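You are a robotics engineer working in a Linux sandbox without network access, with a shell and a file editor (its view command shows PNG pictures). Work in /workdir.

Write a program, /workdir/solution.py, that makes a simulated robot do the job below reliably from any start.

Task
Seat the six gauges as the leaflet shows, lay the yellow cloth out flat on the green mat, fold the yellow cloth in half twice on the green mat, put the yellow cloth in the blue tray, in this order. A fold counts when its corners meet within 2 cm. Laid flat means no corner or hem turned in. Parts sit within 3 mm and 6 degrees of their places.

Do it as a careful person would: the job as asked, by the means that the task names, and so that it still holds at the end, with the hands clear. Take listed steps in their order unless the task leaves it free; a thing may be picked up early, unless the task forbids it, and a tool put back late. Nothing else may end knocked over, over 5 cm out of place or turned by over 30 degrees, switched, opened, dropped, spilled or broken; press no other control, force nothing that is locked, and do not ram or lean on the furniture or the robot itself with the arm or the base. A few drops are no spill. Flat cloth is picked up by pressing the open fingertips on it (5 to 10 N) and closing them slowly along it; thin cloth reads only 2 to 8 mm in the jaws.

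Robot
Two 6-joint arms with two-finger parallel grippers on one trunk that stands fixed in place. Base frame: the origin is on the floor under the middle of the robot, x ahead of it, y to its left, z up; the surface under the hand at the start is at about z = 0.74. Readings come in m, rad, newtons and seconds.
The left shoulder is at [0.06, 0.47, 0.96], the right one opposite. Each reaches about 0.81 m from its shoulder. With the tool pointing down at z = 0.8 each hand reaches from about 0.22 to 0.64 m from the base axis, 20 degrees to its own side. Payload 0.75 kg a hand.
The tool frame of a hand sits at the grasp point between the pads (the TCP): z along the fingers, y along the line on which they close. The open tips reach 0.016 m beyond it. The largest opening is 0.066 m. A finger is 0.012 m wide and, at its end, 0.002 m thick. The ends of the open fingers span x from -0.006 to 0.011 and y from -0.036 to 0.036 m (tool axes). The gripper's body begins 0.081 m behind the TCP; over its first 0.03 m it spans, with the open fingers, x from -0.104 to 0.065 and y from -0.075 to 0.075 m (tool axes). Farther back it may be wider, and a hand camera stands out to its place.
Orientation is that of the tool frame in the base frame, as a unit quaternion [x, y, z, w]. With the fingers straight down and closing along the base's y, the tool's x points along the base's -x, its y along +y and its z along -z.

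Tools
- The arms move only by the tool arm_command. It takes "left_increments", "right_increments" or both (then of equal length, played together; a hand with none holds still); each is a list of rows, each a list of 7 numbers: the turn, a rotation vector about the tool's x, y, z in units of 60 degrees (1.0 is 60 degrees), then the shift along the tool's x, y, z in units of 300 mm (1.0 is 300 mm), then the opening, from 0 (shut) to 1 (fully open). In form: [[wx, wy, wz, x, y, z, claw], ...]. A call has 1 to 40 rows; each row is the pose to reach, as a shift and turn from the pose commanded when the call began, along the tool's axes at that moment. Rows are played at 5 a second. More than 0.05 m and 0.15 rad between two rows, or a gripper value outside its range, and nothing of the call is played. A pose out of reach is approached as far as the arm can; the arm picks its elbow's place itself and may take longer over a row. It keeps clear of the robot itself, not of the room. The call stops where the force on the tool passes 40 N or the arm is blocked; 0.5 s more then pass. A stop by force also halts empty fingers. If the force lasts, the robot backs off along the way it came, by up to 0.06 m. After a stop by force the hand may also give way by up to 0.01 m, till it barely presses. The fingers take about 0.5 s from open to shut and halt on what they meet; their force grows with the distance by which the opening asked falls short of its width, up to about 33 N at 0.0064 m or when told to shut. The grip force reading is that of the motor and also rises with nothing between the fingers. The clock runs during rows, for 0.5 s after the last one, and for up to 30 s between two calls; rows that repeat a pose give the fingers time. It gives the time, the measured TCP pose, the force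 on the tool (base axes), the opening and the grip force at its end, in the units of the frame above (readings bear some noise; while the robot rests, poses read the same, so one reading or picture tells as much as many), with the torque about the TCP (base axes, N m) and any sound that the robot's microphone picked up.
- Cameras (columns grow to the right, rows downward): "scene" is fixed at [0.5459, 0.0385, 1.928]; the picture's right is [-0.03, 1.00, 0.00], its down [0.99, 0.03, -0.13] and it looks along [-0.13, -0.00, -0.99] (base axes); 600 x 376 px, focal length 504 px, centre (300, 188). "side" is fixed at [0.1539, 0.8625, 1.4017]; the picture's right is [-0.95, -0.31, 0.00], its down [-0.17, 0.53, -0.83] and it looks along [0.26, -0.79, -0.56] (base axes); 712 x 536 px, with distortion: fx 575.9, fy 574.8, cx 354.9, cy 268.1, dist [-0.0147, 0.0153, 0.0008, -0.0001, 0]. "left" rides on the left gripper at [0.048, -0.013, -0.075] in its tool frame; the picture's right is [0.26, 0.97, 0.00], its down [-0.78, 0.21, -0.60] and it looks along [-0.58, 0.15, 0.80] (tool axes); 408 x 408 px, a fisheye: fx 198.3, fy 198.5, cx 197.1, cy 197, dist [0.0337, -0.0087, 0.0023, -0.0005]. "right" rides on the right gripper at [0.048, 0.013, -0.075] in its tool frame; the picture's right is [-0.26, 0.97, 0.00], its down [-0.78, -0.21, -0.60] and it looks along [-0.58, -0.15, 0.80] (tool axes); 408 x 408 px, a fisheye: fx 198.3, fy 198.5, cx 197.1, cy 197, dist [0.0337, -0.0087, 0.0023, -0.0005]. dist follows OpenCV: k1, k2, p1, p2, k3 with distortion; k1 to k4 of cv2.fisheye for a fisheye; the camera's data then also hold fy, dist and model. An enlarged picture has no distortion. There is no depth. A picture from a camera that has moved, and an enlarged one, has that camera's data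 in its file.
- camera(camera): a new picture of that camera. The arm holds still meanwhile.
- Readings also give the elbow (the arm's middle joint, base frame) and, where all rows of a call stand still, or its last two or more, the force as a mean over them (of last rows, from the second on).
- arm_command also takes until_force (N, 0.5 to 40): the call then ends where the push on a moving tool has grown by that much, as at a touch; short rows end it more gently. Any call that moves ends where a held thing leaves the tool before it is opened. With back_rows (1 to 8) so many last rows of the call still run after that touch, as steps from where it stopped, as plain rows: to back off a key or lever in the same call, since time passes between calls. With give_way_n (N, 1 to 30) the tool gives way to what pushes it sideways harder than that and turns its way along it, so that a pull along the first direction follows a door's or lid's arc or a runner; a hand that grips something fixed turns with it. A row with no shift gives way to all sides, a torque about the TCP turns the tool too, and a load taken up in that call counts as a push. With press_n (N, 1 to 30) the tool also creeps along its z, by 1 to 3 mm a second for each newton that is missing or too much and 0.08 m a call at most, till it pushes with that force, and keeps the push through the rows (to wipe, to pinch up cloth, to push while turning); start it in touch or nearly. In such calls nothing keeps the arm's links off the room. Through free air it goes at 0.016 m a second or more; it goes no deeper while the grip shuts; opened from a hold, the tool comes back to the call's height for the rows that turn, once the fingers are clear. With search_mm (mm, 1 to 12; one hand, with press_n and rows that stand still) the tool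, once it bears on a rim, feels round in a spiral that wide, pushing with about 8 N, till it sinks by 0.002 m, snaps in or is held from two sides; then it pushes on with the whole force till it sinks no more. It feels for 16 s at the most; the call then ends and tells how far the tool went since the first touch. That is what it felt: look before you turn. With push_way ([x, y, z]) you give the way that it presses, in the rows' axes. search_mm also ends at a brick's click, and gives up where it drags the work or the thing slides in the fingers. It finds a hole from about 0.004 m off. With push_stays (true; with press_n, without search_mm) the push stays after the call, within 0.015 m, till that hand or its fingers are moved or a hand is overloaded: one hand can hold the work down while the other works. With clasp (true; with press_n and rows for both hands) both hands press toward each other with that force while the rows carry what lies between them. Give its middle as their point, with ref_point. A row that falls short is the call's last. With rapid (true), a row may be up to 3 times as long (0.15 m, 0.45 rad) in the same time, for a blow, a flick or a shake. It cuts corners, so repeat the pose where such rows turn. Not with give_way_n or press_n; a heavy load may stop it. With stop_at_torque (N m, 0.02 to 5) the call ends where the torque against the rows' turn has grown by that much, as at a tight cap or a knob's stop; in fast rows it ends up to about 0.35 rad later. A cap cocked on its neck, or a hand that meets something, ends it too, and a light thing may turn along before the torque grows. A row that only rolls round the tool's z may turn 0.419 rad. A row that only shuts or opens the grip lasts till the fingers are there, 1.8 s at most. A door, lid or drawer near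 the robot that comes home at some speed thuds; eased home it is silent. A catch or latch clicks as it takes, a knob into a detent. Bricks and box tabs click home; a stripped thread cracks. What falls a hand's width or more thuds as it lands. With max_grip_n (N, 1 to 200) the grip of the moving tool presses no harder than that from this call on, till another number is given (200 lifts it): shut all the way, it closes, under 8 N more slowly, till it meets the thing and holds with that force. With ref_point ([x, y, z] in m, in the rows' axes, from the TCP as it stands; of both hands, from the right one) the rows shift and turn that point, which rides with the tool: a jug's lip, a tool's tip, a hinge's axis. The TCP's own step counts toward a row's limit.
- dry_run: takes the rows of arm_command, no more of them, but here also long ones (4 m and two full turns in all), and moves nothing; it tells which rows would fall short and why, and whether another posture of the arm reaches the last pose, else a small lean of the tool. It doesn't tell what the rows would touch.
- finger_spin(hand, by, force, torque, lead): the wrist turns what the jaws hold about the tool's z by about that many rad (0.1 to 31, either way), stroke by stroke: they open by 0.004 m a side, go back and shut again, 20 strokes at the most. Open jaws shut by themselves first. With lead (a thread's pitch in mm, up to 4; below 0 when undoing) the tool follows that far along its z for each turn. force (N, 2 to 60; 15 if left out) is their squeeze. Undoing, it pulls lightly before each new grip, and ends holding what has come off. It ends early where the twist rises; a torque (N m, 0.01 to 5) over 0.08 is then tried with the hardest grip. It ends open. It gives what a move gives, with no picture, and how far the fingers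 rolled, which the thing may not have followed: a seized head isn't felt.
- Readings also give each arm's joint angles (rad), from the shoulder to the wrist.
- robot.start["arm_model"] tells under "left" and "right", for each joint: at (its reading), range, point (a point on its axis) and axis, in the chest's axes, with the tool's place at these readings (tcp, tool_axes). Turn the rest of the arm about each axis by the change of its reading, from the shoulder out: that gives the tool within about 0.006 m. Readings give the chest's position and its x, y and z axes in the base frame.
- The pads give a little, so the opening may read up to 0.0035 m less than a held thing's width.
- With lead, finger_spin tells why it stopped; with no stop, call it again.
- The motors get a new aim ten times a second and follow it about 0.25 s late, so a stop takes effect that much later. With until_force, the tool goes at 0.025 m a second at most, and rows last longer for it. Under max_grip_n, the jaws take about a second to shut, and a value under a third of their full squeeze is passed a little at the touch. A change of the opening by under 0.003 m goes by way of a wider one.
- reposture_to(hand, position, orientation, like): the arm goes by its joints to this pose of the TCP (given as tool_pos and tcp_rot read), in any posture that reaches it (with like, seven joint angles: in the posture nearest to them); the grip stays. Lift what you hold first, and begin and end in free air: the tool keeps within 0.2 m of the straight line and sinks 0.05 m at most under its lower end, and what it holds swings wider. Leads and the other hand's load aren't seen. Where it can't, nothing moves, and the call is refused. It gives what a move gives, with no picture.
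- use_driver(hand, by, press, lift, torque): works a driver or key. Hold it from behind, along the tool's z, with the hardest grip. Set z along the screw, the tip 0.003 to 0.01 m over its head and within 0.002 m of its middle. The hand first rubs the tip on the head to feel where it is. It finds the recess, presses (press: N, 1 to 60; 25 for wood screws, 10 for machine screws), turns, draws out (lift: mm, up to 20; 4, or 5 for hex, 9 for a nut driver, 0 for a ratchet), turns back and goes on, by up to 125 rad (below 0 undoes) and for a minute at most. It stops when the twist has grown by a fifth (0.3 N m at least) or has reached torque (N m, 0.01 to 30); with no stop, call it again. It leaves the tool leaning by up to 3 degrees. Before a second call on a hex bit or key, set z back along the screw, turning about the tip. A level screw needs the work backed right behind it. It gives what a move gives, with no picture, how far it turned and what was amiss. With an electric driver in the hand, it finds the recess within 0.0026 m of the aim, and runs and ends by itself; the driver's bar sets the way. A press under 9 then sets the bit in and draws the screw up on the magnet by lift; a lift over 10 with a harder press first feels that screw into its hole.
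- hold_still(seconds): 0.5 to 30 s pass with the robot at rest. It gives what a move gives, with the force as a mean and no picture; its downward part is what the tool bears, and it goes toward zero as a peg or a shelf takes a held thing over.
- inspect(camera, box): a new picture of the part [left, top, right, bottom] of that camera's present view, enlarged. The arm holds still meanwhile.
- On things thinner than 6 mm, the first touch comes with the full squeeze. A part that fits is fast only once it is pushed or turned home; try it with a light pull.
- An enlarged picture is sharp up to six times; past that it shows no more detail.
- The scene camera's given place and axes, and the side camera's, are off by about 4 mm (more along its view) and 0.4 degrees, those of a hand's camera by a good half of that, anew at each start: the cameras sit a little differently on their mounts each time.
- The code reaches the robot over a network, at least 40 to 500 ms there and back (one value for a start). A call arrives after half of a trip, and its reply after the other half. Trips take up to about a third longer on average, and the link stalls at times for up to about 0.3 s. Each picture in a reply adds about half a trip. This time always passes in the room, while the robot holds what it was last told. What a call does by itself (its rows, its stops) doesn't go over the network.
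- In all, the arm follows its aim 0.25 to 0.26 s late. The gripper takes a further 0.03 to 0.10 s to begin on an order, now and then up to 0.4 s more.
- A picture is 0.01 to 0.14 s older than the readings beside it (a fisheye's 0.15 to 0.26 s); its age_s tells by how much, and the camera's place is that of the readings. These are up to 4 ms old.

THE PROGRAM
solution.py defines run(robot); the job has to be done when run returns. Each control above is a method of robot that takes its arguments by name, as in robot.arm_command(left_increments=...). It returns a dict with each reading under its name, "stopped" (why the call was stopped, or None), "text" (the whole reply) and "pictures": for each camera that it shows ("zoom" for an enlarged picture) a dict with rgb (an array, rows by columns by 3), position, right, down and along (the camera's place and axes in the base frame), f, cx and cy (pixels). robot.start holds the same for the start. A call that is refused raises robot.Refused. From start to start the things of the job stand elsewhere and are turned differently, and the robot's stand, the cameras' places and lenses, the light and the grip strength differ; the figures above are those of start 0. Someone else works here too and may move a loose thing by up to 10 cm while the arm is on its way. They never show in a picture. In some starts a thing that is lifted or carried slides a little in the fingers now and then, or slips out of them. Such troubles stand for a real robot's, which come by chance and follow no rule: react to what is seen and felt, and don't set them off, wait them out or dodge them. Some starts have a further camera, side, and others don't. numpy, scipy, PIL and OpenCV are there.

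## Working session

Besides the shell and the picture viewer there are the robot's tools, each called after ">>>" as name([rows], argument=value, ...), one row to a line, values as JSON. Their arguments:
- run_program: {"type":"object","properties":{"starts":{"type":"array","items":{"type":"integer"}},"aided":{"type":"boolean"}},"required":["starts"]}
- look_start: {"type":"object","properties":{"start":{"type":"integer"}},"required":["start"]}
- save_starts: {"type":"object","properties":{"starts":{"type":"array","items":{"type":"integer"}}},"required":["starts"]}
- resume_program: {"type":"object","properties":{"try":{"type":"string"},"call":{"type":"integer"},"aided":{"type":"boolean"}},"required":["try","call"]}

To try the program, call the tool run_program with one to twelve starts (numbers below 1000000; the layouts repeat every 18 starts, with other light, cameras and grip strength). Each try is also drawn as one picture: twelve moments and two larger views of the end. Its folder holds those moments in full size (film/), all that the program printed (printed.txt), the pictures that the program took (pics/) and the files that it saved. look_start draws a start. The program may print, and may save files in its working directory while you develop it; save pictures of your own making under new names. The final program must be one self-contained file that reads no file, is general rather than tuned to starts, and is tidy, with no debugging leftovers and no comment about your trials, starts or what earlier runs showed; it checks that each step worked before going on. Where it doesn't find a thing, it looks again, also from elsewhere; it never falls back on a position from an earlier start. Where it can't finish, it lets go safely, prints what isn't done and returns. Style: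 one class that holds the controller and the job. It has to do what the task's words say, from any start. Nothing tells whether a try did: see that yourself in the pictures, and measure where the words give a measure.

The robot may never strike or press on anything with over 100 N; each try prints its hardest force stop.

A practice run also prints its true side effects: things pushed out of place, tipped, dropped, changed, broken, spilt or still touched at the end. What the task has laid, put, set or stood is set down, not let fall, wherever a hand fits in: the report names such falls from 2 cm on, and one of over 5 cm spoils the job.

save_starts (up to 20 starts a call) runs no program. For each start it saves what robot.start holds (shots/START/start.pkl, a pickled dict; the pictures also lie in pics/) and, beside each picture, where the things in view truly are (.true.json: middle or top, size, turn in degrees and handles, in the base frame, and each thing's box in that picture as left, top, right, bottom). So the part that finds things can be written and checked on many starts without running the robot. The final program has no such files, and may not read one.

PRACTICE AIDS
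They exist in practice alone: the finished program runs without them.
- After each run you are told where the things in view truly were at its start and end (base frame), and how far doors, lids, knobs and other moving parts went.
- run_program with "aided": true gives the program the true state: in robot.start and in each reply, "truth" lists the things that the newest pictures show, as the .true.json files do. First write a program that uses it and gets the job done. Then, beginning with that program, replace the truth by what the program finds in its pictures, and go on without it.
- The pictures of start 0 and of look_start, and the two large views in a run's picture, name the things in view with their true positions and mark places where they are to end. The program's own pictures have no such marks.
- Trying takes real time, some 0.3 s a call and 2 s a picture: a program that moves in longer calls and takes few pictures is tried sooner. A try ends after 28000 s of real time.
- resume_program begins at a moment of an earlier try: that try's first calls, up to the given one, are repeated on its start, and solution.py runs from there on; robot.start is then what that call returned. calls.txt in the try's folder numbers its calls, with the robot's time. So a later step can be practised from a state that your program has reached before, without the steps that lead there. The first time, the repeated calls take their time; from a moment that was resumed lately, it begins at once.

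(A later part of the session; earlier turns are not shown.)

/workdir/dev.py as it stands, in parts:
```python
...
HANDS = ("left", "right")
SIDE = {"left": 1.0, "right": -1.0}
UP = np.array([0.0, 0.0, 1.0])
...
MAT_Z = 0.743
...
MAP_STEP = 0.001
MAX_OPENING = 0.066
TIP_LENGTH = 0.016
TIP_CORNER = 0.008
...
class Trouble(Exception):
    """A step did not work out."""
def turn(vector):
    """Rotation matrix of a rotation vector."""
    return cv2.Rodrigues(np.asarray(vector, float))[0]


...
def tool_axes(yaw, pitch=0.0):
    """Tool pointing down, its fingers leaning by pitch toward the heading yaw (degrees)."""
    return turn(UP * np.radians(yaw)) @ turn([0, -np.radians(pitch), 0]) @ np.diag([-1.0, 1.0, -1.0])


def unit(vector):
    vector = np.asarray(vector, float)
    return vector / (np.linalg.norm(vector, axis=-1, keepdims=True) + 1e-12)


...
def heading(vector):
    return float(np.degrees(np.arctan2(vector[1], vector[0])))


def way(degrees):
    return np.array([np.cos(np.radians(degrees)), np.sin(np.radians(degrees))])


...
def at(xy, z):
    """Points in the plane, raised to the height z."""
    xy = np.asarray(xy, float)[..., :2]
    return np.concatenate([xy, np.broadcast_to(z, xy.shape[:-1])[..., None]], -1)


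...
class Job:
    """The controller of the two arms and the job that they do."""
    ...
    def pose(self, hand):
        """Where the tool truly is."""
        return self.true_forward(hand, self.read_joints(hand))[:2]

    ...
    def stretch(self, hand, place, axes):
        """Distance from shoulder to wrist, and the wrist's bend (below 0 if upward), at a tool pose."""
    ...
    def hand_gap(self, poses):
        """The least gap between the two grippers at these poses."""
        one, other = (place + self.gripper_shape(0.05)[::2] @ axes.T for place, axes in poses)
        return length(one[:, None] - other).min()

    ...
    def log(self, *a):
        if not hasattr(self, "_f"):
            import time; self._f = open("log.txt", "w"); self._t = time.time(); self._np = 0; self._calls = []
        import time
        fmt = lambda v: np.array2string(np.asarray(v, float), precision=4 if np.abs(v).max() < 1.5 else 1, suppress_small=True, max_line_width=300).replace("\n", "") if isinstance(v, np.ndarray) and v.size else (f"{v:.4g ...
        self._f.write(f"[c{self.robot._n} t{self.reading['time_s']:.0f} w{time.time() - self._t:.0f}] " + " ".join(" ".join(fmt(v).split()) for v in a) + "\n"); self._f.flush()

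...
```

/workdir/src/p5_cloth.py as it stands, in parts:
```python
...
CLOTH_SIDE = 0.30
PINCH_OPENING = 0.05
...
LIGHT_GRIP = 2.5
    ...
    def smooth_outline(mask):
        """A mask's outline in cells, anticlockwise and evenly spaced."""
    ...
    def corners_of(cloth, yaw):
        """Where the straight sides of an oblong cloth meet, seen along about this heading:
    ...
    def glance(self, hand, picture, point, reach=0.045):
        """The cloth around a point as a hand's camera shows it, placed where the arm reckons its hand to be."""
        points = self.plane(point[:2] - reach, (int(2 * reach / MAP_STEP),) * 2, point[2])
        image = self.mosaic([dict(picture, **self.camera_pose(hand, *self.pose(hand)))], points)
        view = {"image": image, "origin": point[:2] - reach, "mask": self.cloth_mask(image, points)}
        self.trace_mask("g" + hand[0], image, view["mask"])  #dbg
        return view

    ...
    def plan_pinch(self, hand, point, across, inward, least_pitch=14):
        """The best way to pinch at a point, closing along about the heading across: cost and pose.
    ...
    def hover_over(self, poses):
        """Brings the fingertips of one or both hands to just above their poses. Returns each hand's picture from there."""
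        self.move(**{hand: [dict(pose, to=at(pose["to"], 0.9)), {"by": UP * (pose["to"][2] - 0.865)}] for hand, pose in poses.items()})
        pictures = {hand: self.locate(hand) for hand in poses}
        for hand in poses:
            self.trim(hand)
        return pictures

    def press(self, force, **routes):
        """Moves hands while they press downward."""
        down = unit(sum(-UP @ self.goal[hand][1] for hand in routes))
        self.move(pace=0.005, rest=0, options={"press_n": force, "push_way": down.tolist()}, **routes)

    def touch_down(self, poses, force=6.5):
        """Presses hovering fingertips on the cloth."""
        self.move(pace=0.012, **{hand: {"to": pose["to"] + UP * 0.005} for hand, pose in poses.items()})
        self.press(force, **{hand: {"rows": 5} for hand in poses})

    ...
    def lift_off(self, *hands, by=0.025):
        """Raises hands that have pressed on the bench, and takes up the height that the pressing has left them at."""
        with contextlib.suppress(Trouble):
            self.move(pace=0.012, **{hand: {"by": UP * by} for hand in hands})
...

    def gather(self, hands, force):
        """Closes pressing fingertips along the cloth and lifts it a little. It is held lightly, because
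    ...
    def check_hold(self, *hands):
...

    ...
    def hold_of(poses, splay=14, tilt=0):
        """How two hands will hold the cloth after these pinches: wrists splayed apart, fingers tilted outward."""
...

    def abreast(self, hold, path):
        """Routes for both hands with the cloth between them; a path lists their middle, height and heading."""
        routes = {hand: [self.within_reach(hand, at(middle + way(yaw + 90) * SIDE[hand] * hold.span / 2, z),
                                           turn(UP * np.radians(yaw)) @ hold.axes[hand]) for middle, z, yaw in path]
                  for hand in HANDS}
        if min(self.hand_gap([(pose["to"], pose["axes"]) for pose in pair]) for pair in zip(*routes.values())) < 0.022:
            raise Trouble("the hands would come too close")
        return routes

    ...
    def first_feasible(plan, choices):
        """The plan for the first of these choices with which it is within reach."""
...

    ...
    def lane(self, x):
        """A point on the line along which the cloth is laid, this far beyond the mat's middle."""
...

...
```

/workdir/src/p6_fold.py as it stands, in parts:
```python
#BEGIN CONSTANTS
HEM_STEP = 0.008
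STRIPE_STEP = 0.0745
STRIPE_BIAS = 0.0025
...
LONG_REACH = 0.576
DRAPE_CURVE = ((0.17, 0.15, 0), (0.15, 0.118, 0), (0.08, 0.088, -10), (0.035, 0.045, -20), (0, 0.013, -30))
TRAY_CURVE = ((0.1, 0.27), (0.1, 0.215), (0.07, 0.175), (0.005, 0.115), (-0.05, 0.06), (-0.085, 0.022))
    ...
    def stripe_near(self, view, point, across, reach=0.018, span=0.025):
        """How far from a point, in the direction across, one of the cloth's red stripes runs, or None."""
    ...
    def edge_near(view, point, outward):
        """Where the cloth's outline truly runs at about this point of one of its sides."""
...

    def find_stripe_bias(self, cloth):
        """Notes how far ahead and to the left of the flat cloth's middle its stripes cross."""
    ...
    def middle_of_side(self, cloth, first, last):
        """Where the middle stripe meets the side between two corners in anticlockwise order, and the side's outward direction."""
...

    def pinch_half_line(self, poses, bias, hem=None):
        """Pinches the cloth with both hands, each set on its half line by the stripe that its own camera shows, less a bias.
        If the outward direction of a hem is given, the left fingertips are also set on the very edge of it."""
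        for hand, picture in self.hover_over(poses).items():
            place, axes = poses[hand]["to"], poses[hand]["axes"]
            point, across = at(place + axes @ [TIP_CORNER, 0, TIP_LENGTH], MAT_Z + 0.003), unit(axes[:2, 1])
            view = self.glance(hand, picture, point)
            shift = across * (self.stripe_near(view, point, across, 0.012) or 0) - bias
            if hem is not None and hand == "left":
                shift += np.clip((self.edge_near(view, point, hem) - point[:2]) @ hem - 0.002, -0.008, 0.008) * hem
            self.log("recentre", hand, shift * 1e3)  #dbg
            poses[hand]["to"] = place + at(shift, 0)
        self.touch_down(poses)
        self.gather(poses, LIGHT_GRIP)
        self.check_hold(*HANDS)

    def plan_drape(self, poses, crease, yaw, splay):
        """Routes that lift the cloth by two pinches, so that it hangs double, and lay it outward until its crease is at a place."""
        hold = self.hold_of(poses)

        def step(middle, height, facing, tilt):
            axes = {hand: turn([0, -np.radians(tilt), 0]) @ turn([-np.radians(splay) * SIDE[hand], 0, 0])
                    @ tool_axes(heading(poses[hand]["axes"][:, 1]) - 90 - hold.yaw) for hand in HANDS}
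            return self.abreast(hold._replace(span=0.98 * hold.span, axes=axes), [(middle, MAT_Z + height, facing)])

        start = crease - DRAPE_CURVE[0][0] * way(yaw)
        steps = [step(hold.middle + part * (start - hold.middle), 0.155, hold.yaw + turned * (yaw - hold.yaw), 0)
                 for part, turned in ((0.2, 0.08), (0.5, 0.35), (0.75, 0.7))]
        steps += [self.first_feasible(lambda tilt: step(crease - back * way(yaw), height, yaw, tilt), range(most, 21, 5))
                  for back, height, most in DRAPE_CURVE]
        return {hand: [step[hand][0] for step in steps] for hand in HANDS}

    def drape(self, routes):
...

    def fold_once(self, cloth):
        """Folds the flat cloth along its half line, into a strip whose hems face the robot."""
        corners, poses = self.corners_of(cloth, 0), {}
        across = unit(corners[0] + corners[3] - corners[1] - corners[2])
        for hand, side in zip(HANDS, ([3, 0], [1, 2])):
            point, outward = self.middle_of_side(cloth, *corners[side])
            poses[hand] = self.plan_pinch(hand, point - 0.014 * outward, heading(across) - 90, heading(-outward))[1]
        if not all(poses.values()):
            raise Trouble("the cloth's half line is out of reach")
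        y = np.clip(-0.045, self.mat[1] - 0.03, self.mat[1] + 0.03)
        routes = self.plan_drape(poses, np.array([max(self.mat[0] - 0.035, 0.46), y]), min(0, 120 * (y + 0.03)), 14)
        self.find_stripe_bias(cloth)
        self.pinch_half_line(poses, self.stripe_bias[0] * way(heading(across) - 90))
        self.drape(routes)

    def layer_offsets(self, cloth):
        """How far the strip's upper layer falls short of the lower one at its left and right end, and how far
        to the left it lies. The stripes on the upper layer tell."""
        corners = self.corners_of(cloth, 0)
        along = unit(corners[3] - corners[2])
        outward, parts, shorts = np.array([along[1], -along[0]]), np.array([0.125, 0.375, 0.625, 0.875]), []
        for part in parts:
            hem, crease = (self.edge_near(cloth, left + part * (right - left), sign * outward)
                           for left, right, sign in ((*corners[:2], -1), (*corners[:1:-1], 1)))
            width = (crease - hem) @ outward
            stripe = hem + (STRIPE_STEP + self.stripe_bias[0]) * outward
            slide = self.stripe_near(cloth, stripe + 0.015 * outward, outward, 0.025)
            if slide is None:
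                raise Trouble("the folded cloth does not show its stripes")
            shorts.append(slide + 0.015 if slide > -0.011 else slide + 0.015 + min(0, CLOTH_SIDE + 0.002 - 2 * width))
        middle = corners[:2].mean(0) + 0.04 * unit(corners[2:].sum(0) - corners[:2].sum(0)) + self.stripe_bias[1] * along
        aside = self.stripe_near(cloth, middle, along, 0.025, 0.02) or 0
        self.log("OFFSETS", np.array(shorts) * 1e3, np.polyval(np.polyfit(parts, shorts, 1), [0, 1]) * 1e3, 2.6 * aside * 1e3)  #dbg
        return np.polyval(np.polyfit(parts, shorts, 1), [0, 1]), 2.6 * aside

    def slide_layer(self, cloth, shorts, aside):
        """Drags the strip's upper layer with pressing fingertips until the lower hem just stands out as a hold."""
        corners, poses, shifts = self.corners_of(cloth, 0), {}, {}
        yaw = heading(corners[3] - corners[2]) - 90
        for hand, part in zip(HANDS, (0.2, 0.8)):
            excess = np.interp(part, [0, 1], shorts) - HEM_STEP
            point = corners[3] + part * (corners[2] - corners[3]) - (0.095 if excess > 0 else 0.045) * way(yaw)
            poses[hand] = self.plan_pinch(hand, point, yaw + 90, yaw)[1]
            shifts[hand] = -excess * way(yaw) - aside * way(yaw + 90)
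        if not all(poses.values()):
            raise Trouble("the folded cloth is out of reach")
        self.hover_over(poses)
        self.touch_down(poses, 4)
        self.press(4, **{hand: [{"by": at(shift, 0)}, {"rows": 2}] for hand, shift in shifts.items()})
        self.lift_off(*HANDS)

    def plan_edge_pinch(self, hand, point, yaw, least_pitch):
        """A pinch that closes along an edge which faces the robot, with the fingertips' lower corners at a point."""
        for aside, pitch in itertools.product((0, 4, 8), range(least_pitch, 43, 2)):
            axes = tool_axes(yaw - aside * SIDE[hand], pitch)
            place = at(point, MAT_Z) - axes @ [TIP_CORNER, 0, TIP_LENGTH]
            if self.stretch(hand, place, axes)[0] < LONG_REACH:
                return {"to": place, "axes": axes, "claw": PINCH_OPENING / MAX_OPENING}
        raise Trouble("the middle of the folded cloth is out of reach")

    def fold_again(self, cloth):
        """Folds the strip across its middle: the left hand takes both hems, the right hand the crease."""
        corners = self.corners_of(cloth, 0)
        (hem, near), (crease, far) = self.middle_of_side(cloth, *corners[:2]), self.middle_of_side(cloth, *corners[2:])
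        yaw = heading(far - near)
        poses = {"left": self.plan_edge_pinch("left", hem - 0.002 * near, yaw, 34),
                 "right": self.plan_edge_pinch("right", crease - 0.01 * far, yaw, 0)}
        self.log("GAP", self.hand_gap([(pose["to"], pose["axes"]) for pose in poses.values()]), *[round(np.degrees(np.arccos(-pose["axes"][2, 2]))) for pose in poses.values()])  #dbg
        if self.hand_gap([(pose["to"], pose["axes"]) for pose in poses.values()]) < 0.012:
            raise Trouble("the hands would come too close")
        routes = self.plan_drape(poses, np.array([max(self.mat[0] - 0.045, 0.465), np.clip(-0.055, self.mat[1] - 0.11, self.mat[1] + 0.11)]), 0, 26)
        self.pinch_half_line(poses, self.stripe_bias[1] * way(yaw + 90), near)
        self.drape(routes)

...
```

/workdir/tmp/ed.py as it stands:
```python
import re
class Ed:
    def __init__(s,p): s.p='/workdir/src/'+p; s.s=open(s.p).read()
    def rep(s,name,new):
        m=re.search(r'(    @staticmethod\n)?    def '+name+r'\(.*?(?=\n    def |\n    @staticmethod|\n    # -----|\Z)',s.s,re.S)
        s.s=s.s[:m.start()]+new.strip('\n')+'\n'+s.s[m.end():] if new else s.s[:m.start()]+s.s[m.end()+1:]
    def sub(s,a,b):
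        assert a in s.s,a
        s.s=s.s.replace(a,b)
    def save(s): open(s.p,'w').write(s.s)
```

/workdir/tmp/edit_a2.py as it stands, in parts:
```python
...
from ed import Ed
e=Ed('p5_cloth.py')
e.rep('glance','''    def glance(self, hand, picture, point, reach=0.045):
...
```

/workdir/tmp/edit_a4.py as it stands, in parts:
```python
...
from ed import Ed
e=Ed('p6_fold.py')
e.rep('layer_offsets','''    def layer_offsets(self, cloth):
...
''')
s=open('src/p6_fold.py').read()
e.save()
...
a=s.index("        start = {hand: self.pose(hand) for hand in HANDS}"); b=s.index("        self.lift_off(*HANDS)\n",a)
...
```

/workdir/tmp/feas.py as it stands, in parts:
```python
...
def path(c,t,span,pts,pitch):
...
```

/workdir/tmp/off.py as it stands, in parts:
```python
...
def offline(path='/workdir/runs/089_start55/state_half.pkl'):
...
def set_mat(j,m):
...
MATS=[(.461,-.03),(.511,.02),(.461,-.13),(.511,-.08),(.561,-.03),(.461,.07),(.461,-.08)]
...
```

View /workdir/tmp/sheet.png

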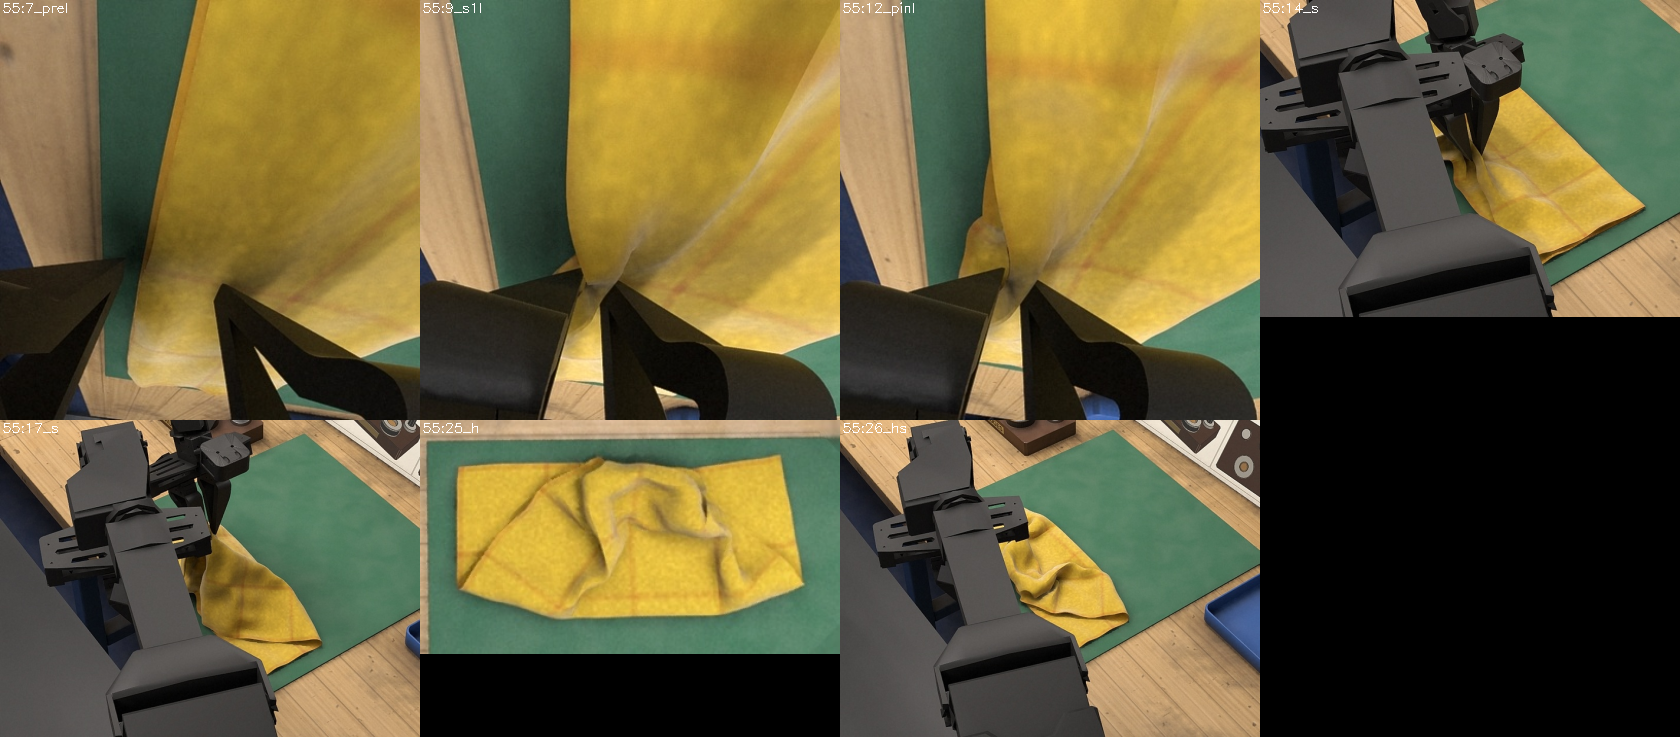

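```bash
cd /workdir && cp src/p6_fold.py tmp/p6_outward_version.py && cat > tmp/edit_a5.py <<'EOF'
import sys; sys.path.insert(0,'tmp')
from ed import Ed
e=Ed('p6_fold.py')
s=open('src/p6_fold.py').read()
e.sub("HEM_STEP = 0.008","HEM_STEP = 0.01")
e.sub("DRAPE_CURVE = ((0.17, 0.15, 0), (0.15, 0.118, 0), (0.08, 0.088, -10), (0.035, 0.045, -20), (0, 0.013, -30))",
      "DRAPE_CURVE = ((0.17, 0.15, 10), (0.15, 0.118, 15), (0.08, 0.088, 20), (0.035, 0.045, 25), (0, 0.013, 30))")
e.rep('pinch_half_line','''    def pinch_half_line(self, poses, bias, force, hem=None):
        """Pinches the cloth with both hands, each set on its half line by the stripe that its own camera shows, less a bias.
        If the outward direction of a hem is given, the far hand is also set on the very edge of it."""
        for hand, picture in self.hover_over(poses).items():
            place, axes = poses[hand]["to"], poses[hand]["axes"]
            point, across = at(place + axes @ [TIP_CORNER, 0, TIP_LENGTH], MAT_Z + 0.003), unit(axes[:2, 1])
            view = self.glance(hand, picture, point)
            shift = across * (self.stripe_near(view, point, across, 0.012) or 0) - bias
            if hem is not None and hand == self.far_hand():
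                self.log("hem depth", (self.edge_near(view, point, hem) - point[:2]) @ hem * 1e3)  #dbg
            self.log("recentre", hand, shift * 1e3)  #dbg
            poses[hand]["to"] = place + at(shift, 0)
        self.touch_down(poses)
        self.gather(poses, force)
        self.check_hold(*HANDS)
''')
e.rep('plan_drape','''    def plan_drape(self, poses, crease):
        """Routes that lift the cloth by two pinches, so that it hangs double, and draw it in until its crease is at a place."""
        hold = self.hold_of(poses)

        def step(middle, height, facing, tilt):
            axes = {hand: turn([0, -np.radians(tilt), 0]) @ turn(-UP * np.radians(hold.yaw)) @ poses[hand]["axes"] for hand in HANDS}
            return self.abreast(hold._replace(span=0.99 * hold.span, axes=axes), [(middle, MAT_Z + height, facing)], 0.012)

        start = crease + [DRAPE_CURVE[0][0], 0]
        steps = [step(hold.middle + part * (start - hold.middle), 0.155, (1 - turned) * hold.yaw, 10 * turned)
                 for part, turned in ((0.1, 0.08), (0.4, 0.35), (0.75, 0.7))]
        steps += [self.first_feasible(lambda tilt: step(crease + [back, 0], height, 0, tilt), range(most, -1, -5))
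                  for back, height, most in DRAPE_CURVE]
        return {hand: [step[hand][0] for step in steps] for hand in HANDS}

    def far_hand(self):
        """The hand on whose side the strip is laid, so that it can reach across it."""
        return HANDS[int(self.mat[1] < 0)]

    def crease_place(self, play, aside):
        """Where a crease is laid: near the mat's near edge, and this far to the far hand's side if the play on the mat allows."""
        return np.array([max(self.mat[0] - 0.172, 0.33), np.clip(aside * SIDE[self.far_hand()], self.mat[1] - play, self.mat[1] + play)])
''')
e.rep('fold_once','''    def fold_once(self, cloth):
        """Folds the flat cloth along its half line, into a strip whose crease faces the robot."""
        corners, poses = self.corners_of(cloth, 0), {}
        across = unit(corners[0] + corners[3] - corners[1] - corners[2])
        for hand, side in zip(HANDS, ([3, 0], [1, 2])):
            point, outward = self.middle_of_side(cloth, *corners[side])
            poses[hand] = self.plan_pinch(hand, point - 0.014 * outward, heading(across) - 90, heading(-outward))[1]
        if not all(poses.values()):
            raise Trouble("the cloth's half line is out of reach")
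        routes = self.plan_drape(poses, self.crease_place(0.038, 0.08))
        self.find_stripe_bias(cloth)
        self.pinch_half_line(poses, self.stripe_bias[0] * way(heading(across) - 90), LIGHT_GRIP)
        self.drape(routes)
''')
e.rep('layer_offsets','''    def layer_offsets(self, cloth):
        """How far the strip's upper layer falls short of the lower one at its left and right end, and how far
        to the left it lies. The stripes on the upper layer tell."""
        corners = self.corners_of(cloth, 0)
        along = unit(corners[0] - corners[1])
        outward, parts, shorts = np.array([along[1], -along[0]]), np.array([0.125, 0.375, 0.625, 0.875]), []
        for part in parts:
            crease, hem = (self.edge_near(cloth, left + part * (right - left), sign * outward)
                           for left, right, sign in ((*corners[:2], -1), (*corners[:1:-1], 1)))
            slide = self.stripe_near(cloth, hem - (STRIPE_STEP - self.stripe_bias[0] + 0.015) * outward, -outward, 0.025)
            if slide is None:
                raise Trouble("the folded cloth does not show its stripes")
            overhang = max(0, 2 * (hem - crease) @ outward - CLOTH_SIDE - 0.002) if slide < -0.011 else 0
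            shorts.append(slide + 0.015 - overhang)
        middle = corners[2:].mean(0) + 0.04 * unit(corners[:2].sum(0) - corners[2:].sum(0)) + self.stripe_bias[1] * along
        aside = self.stripe_near(cloth, middle, along, 0.025, 0.02) or 0
        self.log("OFFSETS", np.array(shorts) * 1e3, np.polyval(np.polyfit(parts, shorts, 1), [0, 1]) * 1e3, 2.6 * aside * 1e3)  #dbg
        return np.polyval(np.polyfit(parts, shorts, 1), [0, 1]), 2.6 * aside
''')
e.rep('slide_layer','''    def slide_layer(self, cloth, shorts, aside):
        """Drags the strip's upper layer with pressing fingertips until the lower hem just stands out as a hold."""
        corners, poses, shifts = self.corners_of(cloth, 0), {}, {}
        yaw = heading(corners[0] - corners[1]) - 90
        for hand, part in zip(HANDS, (0.2, 0.8)):
            excess = np.interp(part, [0, 1], shorts) - HEM_STEP
            point = corners[0] + part * (corners[1] - corners[0]) + (0.1 if excess > 0 else 0.06) * way(yaw)
            poses[hand] = self.plan_pinch(hand, point, yaw + 90, yaw)[1]
            shifts[hand] = excess * way(yaw) - aside * way(yaw + 90)
        if not all(poses.values()):
            raise Trouble("the folded cloth is out of reach")
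        self.hover_over(poses)
        self.touch_down(poses, 4)
        self.press(4, **{hand: [{"by": at(shift, 0)}, {"rows": 2}] for hand, shift in shifts.items()})
        self.lift_off(*HANDS)
''')
e.rep('plan_edge_pinch','''    def plan_edge_pinch(self, hand, point, yaw, least_pitch):
        """A pinch that closes square to a heading and leans along it, with the fingertips' lower corners at a point."""
        for aside, pitch in itertools.product((0, 4, 8), range(least_pitch, max(least_pitch + 5, 33), 2)):
            axes = tool_axes(yaw - aside * SIDE[hand], pitch)
            place = at(point, MAT_Z) - axes @ [TIP_CORNER, 0, TIP_LENGTH]
            if self.stretch(hand, place, axes)[0] < LONG_REACH:
                return {"to": place, "axes": axes, "claw": PINCH_OPENING / MAX_OPENING}
        raise Trouble("the middle of the folded cloth is out of reach")
''')
e.rep('fold_again','''    def plan_second_fold(self, cloth):
        """Pinches at the middles of the strip's long sides, and routes to fold it by them. The far fingertips stand on the
        lower hem and lean over the upper one, so that both rise between them."""
        corners, far = self.corners_of(cloth, 0), self.far_hand()
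        (crease, inward), (hem, outward) = self.middle_of_side(cloth, *corners[:2]), self.middle_of_side(cloth, *corners[2:])
        yaw = heading(outward - inward)
        poses = {hand: self.plan_edge_pinch(hand, hem - HEM_DEPTH * outward, yaw, 24) if hand == far else
                 self.plan_edge_pinch(hand, crease - 0.007 * inward, yaw, 42) for hand in HANDS}
        self.log("GAP", self.hand_gap([(pose["to"], pose["axes"]) for pose in poses.values()]), *[round(np.degrees(np.arccos(-pose["axes"][2, 2]))) for pose in poses.values()])  #dbg
        return poses, self.plan_drape(poses, self.crease_place(0.11, 0.08)), yaw

    def fold_again(self, cloth):
        """Folds the strip across its middle."""
        poses, routes, yaw = self.plan_second_fold(cloth)
        self.pinch_half_line(poses, self.stripe_bias[1] * way(yaw + 90), 10, way(yaw))
        self.drape(routes)
''')
e.sub("STRIPE_STEP =","HEM_DEPTH = 0.006\nSTRIPE_STEP =")
e.save()
e=Ed('p5_cloth.py')
e.sub("def abreast(self, hold, path):","def abreast(self, hold, path, gap=0.022):")
e.sub("zip(*routes.values())) < 0.022:","zip(*routes.values())) < gap:")
e.save()
EOF
python3 tmp/edit_a5.py; cat tmp/k2.py | head -40; cat > tmp/k3.py <<'EOF'
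import sys; sys.path.insert(0,'/workdir/tmp')
from off import *
def rect(c,w,h,yaw):
    k=np.array([c+way(yaw)*a*w/2+way(yaw+90)*b*h/2 for a,b in ((-1,1),(-1,-1),(1,-1),(1,1))])
    o=k.min(0)-0.03; m=np.zeros(((k.max(0)+0.03-o)/MAP_STEP).astype(int),np.uint8)
    cv2.fillPoly(m,[np.round((k-o)/MAP_STEP)[:,::-1].astype(np.int32)],1)
    return dict(image=np.dstack([m*220,m*180,m*30]).astype(np.uint8),origin=o,mask=m>0,outline=o+MAP_STEP*Job.smooth_outline(m>0),middle=c)
class Done(Exception): pass
def lean(p): return round(np.degrees(np.arccos(-p['axes'][2,2])))
if __name__=='__main__':
  for m in MATS+[(.511,-.03)]:
    j=offline('/workdir/runs/115_start55/state_half0.pkl'); set_mat(j,m); L=[]; j.log=lambda *a: a[0]=='GAP' and L.append((round(a[1]*1e3),)+a[2:])
    j.pinch_half_line=lambda *a:None; j.drape=lambda r:L.append([lean(r[h][-1]) for h in HANDS])
    for err in ((0,0,0),(0.012,0.01,5),(-0.01,-0.01,-5)):
        L.clear()
        try:
            j.fold_once(rect(j.lane(0.0)+err[:2],.3,.3,err[2]))
            c=rect(j.crease_place(0.038,0.08)+[0.075-0.015,0]+err[:2],.15,.3,err[2])
            poses,r,yaw=j.plan_second_fold(c)
            L.append([round(1e3*j.hand_gap([(r[h][i]['to'],r[h][i]['axes']) for h in HANDS])) for i in range(8)]); L.append([[lean(p) for p in r[h]] for h in HANDS])
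        except Trouble as t: L.append(str(t))
        print(m,*L)
EOF
python3 build.py && python3 tmp/k3.py
```

```text
from off import *
j=offline('/workdir/runs/099_start55/state_half.pkl'); j.pics=False
out=[]
d=lambda q:(round(heading(-q['axes'][:,0])),round(np.degrees(np.arccos(-q['axes'][2,2]))))
j.pinch=lambda p,f,attempts=1: out.append('P'+str([d(q) for q in p.values()]))
j.move=lambda **k: out.append('M'+str([round(np.degrees(np.arccos(-k[h][-1]['axes'][2,2]))) for h in HANDS if h in k]))
for n in ('check_hold','let_go','trace_side','flatten'): setattr(j,n,lambda *a,**k:None)
j.log=lambda *a: out.append(f'gap{a[1]*1e3:.0f}') if a[0]=='GAP' else None
j.half_line=lambda c,n,f,i:(n+f)/2; j.edge_near=lambda c,p,o:p
D=j.drape; last={}
def drape(p,c,y,s): last.update(c=c,y=y); D(p,c,y,s)
j.drape=drape
def rect(c,a,b,y=0): return np.array([c+s*a/2*way(y)+t*b/2*way(y+90) for s,t in ((-1,1),(-1,-1),(1,-1),(1,1))])
for m in MATS:
  set_mat(j,m)
  for e,y in ((np.zeros(2),0),(np.array([0.01,0.008]),3),(np.array([0.01,-0.008]),-3)):
    for f,k in ((j.fold_once,lambda:rect(j.lane(max(-0.145,0.325-j.mat[0]))+[0.15,0]+e,.3,.3,y)),(j.fold_again,lambda:rect(last['c']-0.06*way(last['y'])+e,.152,.3,y+last['y'])),(j.put_away,lambda:rect(last['c']-[0.06,0]+e,.15,.15,y))):
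      k=k(); j.corners_of=lambda c,y,k=k:k
      try: f({'middle':k.mean(0)})
      except Trouble as t: out.append('!!'+str(t))
      out.append('|')
    print(m,' '.join(out).replace(', ',',')); out.clear()
(0.461, -0.03) [32, 18] (21, 42, 24) [18, 18, 19, 33, 18, 18, 29, 24] [[42, 42, 42, 43, 44, 40, 31, 26], [24, 24, 25, 25, 28, 31, 34, 38]]
(0.461, -0.03) [33, 18] (21, 42, 24) [18, 18, 20, 33, 18, 18, 29, 24] [[42, 42, 42, 43, 44, 40, 31, 26], [24, 24, 25, 25, 28, 31, 34, 38]]
(0.461, -0.03) [33, 18] (21, 42, 24) [18, 18, 18, 34, 18, 18, 29, 24] [[42, 42, 42, 43, 44, 40, 31, 26], [24, 24, 25, 25, 28, 31, 34, 38]]
(0.511, 0.02) [19, 31] (21, 24, 42) [18, 18, 21, 36, 20, 17, 28, 25] [[24, 24, 26, 25, 28, 31, 34, 38], [42, 42, 42, 43, 44, 41, 32, 26]]
(0.511, 0.02) [19, 27] (21, 24, 42) [18, 18, 23, 36, 20, 17, 28, 24] [[24, 24, 26, 25, 28, 31, 34, 38], [42, 42, 42, 43, 44, 41, 32, 26]]
(0.511, 0.02) [19, 32] (21, 24, 42) [18, 18, 21, 36, 20, 18, 28, 25] [[24, 24, 26, 25, 28, 31, 34, 38], [42, 42, 42, 43, 44, 40, 32, 26]]
(0.461, -0.13) [29, 16] (21, 42, 24) [18, 18, 18, 35, 18, 16, 25, 25] [[42, 42, 42, 42, 43, 42, 31, 26], [24, 24, 25, 25, 28, 31, 34, 38]]
(0.461, -0.13) [33, 16] (21, 42, 24) [18, 18, 19, 34, 18, 18, 21, 25] [[42, 42, 41, 42, 42, 43, 33, 26], [24, 24, 25, 25, 28, 31, 34, 38]]
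(0.461, -0.13) [26, 16] (21, 42, 24) [18, 18, 18, 34, 18, 18, 29, 24] [[42, 42, 42, 43, 44, 40, 31, 26], [24, 24, 25, 25, 28, 31, 34, 38]]
(0.511, -0.08) [29, 17] (21, 42, 24) [18, 18, 20, 36, 20, 17, 28, 25] [[42, 42, 42, 43, 44, 41, 32, 26], [24, 24, 25, 25, 28, 31, 34, 38]]
(0.511, -0.08) [30, 16] (21, 42, 24) [18, 18, 20, 38, 20, 16, 23, 25] [[42, 42, 42, 42, 43, 43, 32, 26], [24, 24, 26, 25, 28, 31, 34, 38]]
(0.511, -0.08) [23, 17] (21, 42, 24) [18, 18, 20, 36, 20, 17, 28, 24] [[42, 42, 42, 43, 44, 41, 32, 26], [24, 24, 25, 25, 28, 31, 34, 38]]
(0.561, -0.03) [23, 18] (21, 42, 24) the hands would come too close
(0.561, -0.03) [25, 18] (21, 42, 24) the hands would come too close
(0.561, -0.03) [24, 18] (21, 42, 24) [18, 15, 24, 68, 37, 18, 21, 28] [[42, 42, 42, 51, 44, 46, 36, 29], [24, 27, 29, 29, 29, 31, 34, 38]]
(0.461, 0.07) [17, 33] (21, 24, 42) [18, 18, 18, 33, 18, 18, 29, 24] [[24, 24, 25, 25, 28, 31, 34, 38], [42, 42, 42, 43, 44, 40, 31, 26]]
(0.461, 0.07) [17, 33] (21, 24, 42) [18, 18, 20, 34, 18, 18, 29, 24] [[24, 24, 25, 25, 28, 31, 34, 38], [42, 42, 42, 43, 44, 40, 31, 26]]
(0.461, 0.07) [17, 33] (21, 24, 42) [18, 18, 18, 33, 18, 18, 29, 24] [[24, 24, 25, 25, 28, 31, 34, 38], [42, 42, 42, 43, 44, 40, 31, 26]]
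(0.461, -0.08) [33, 17] (21, 42, 24) [18, 18, 18, 33, 18, 18, 29, 24] [[42, 42, 42, 43, 44, 40, 31, 26], [24, 24, 25, 25, 28, 31, 34, 38]]
(0.461, -0.08) [33, 17] (21, 42, 24) [18, 18, 19, 35, 18, 16, 25, 25] [[42, 42, 42, 42, 43, 42, 31, 26], [24, 24, 25, 25, 28, 31, 34, 38]]
(0.461, -0.08) [32, 17] (21, 42, 24) [18, 18, 18, 34, 18, 18, 29, 24] [[42, 42, 42, 43, 44, 40, 31, 26], [24, 24, 25, 25, 28, 31, 34, 38]]
(0.511, -0.03) [33, 18] (21, 42, 24) [18, 18, 21, 36, 20, 17, 28, 25] [[42, 42, 42, 43, 44, 41, 32, 26], [24, 24, 26, 25, 28, 31, 34, 38]]
(0.511, -0.03) [33, 18] (21, 42, 24) [18, 18, 22, 36, 18, 18, 28, 25] [[42, 42, 42, 43, 44, 40, 32, 26], [24, 24, 26, 25, 28, 31, 34, 38]]
(0.511, -0.03) [33, 18] (21, 42, 24) [18, 18, 21, 36, 20, 17, 28, 24] [[42, 42, 42, 43, 44, 41, 32, 26], [24, 24, 25, 25, 28, 31, 34, 38]]
```

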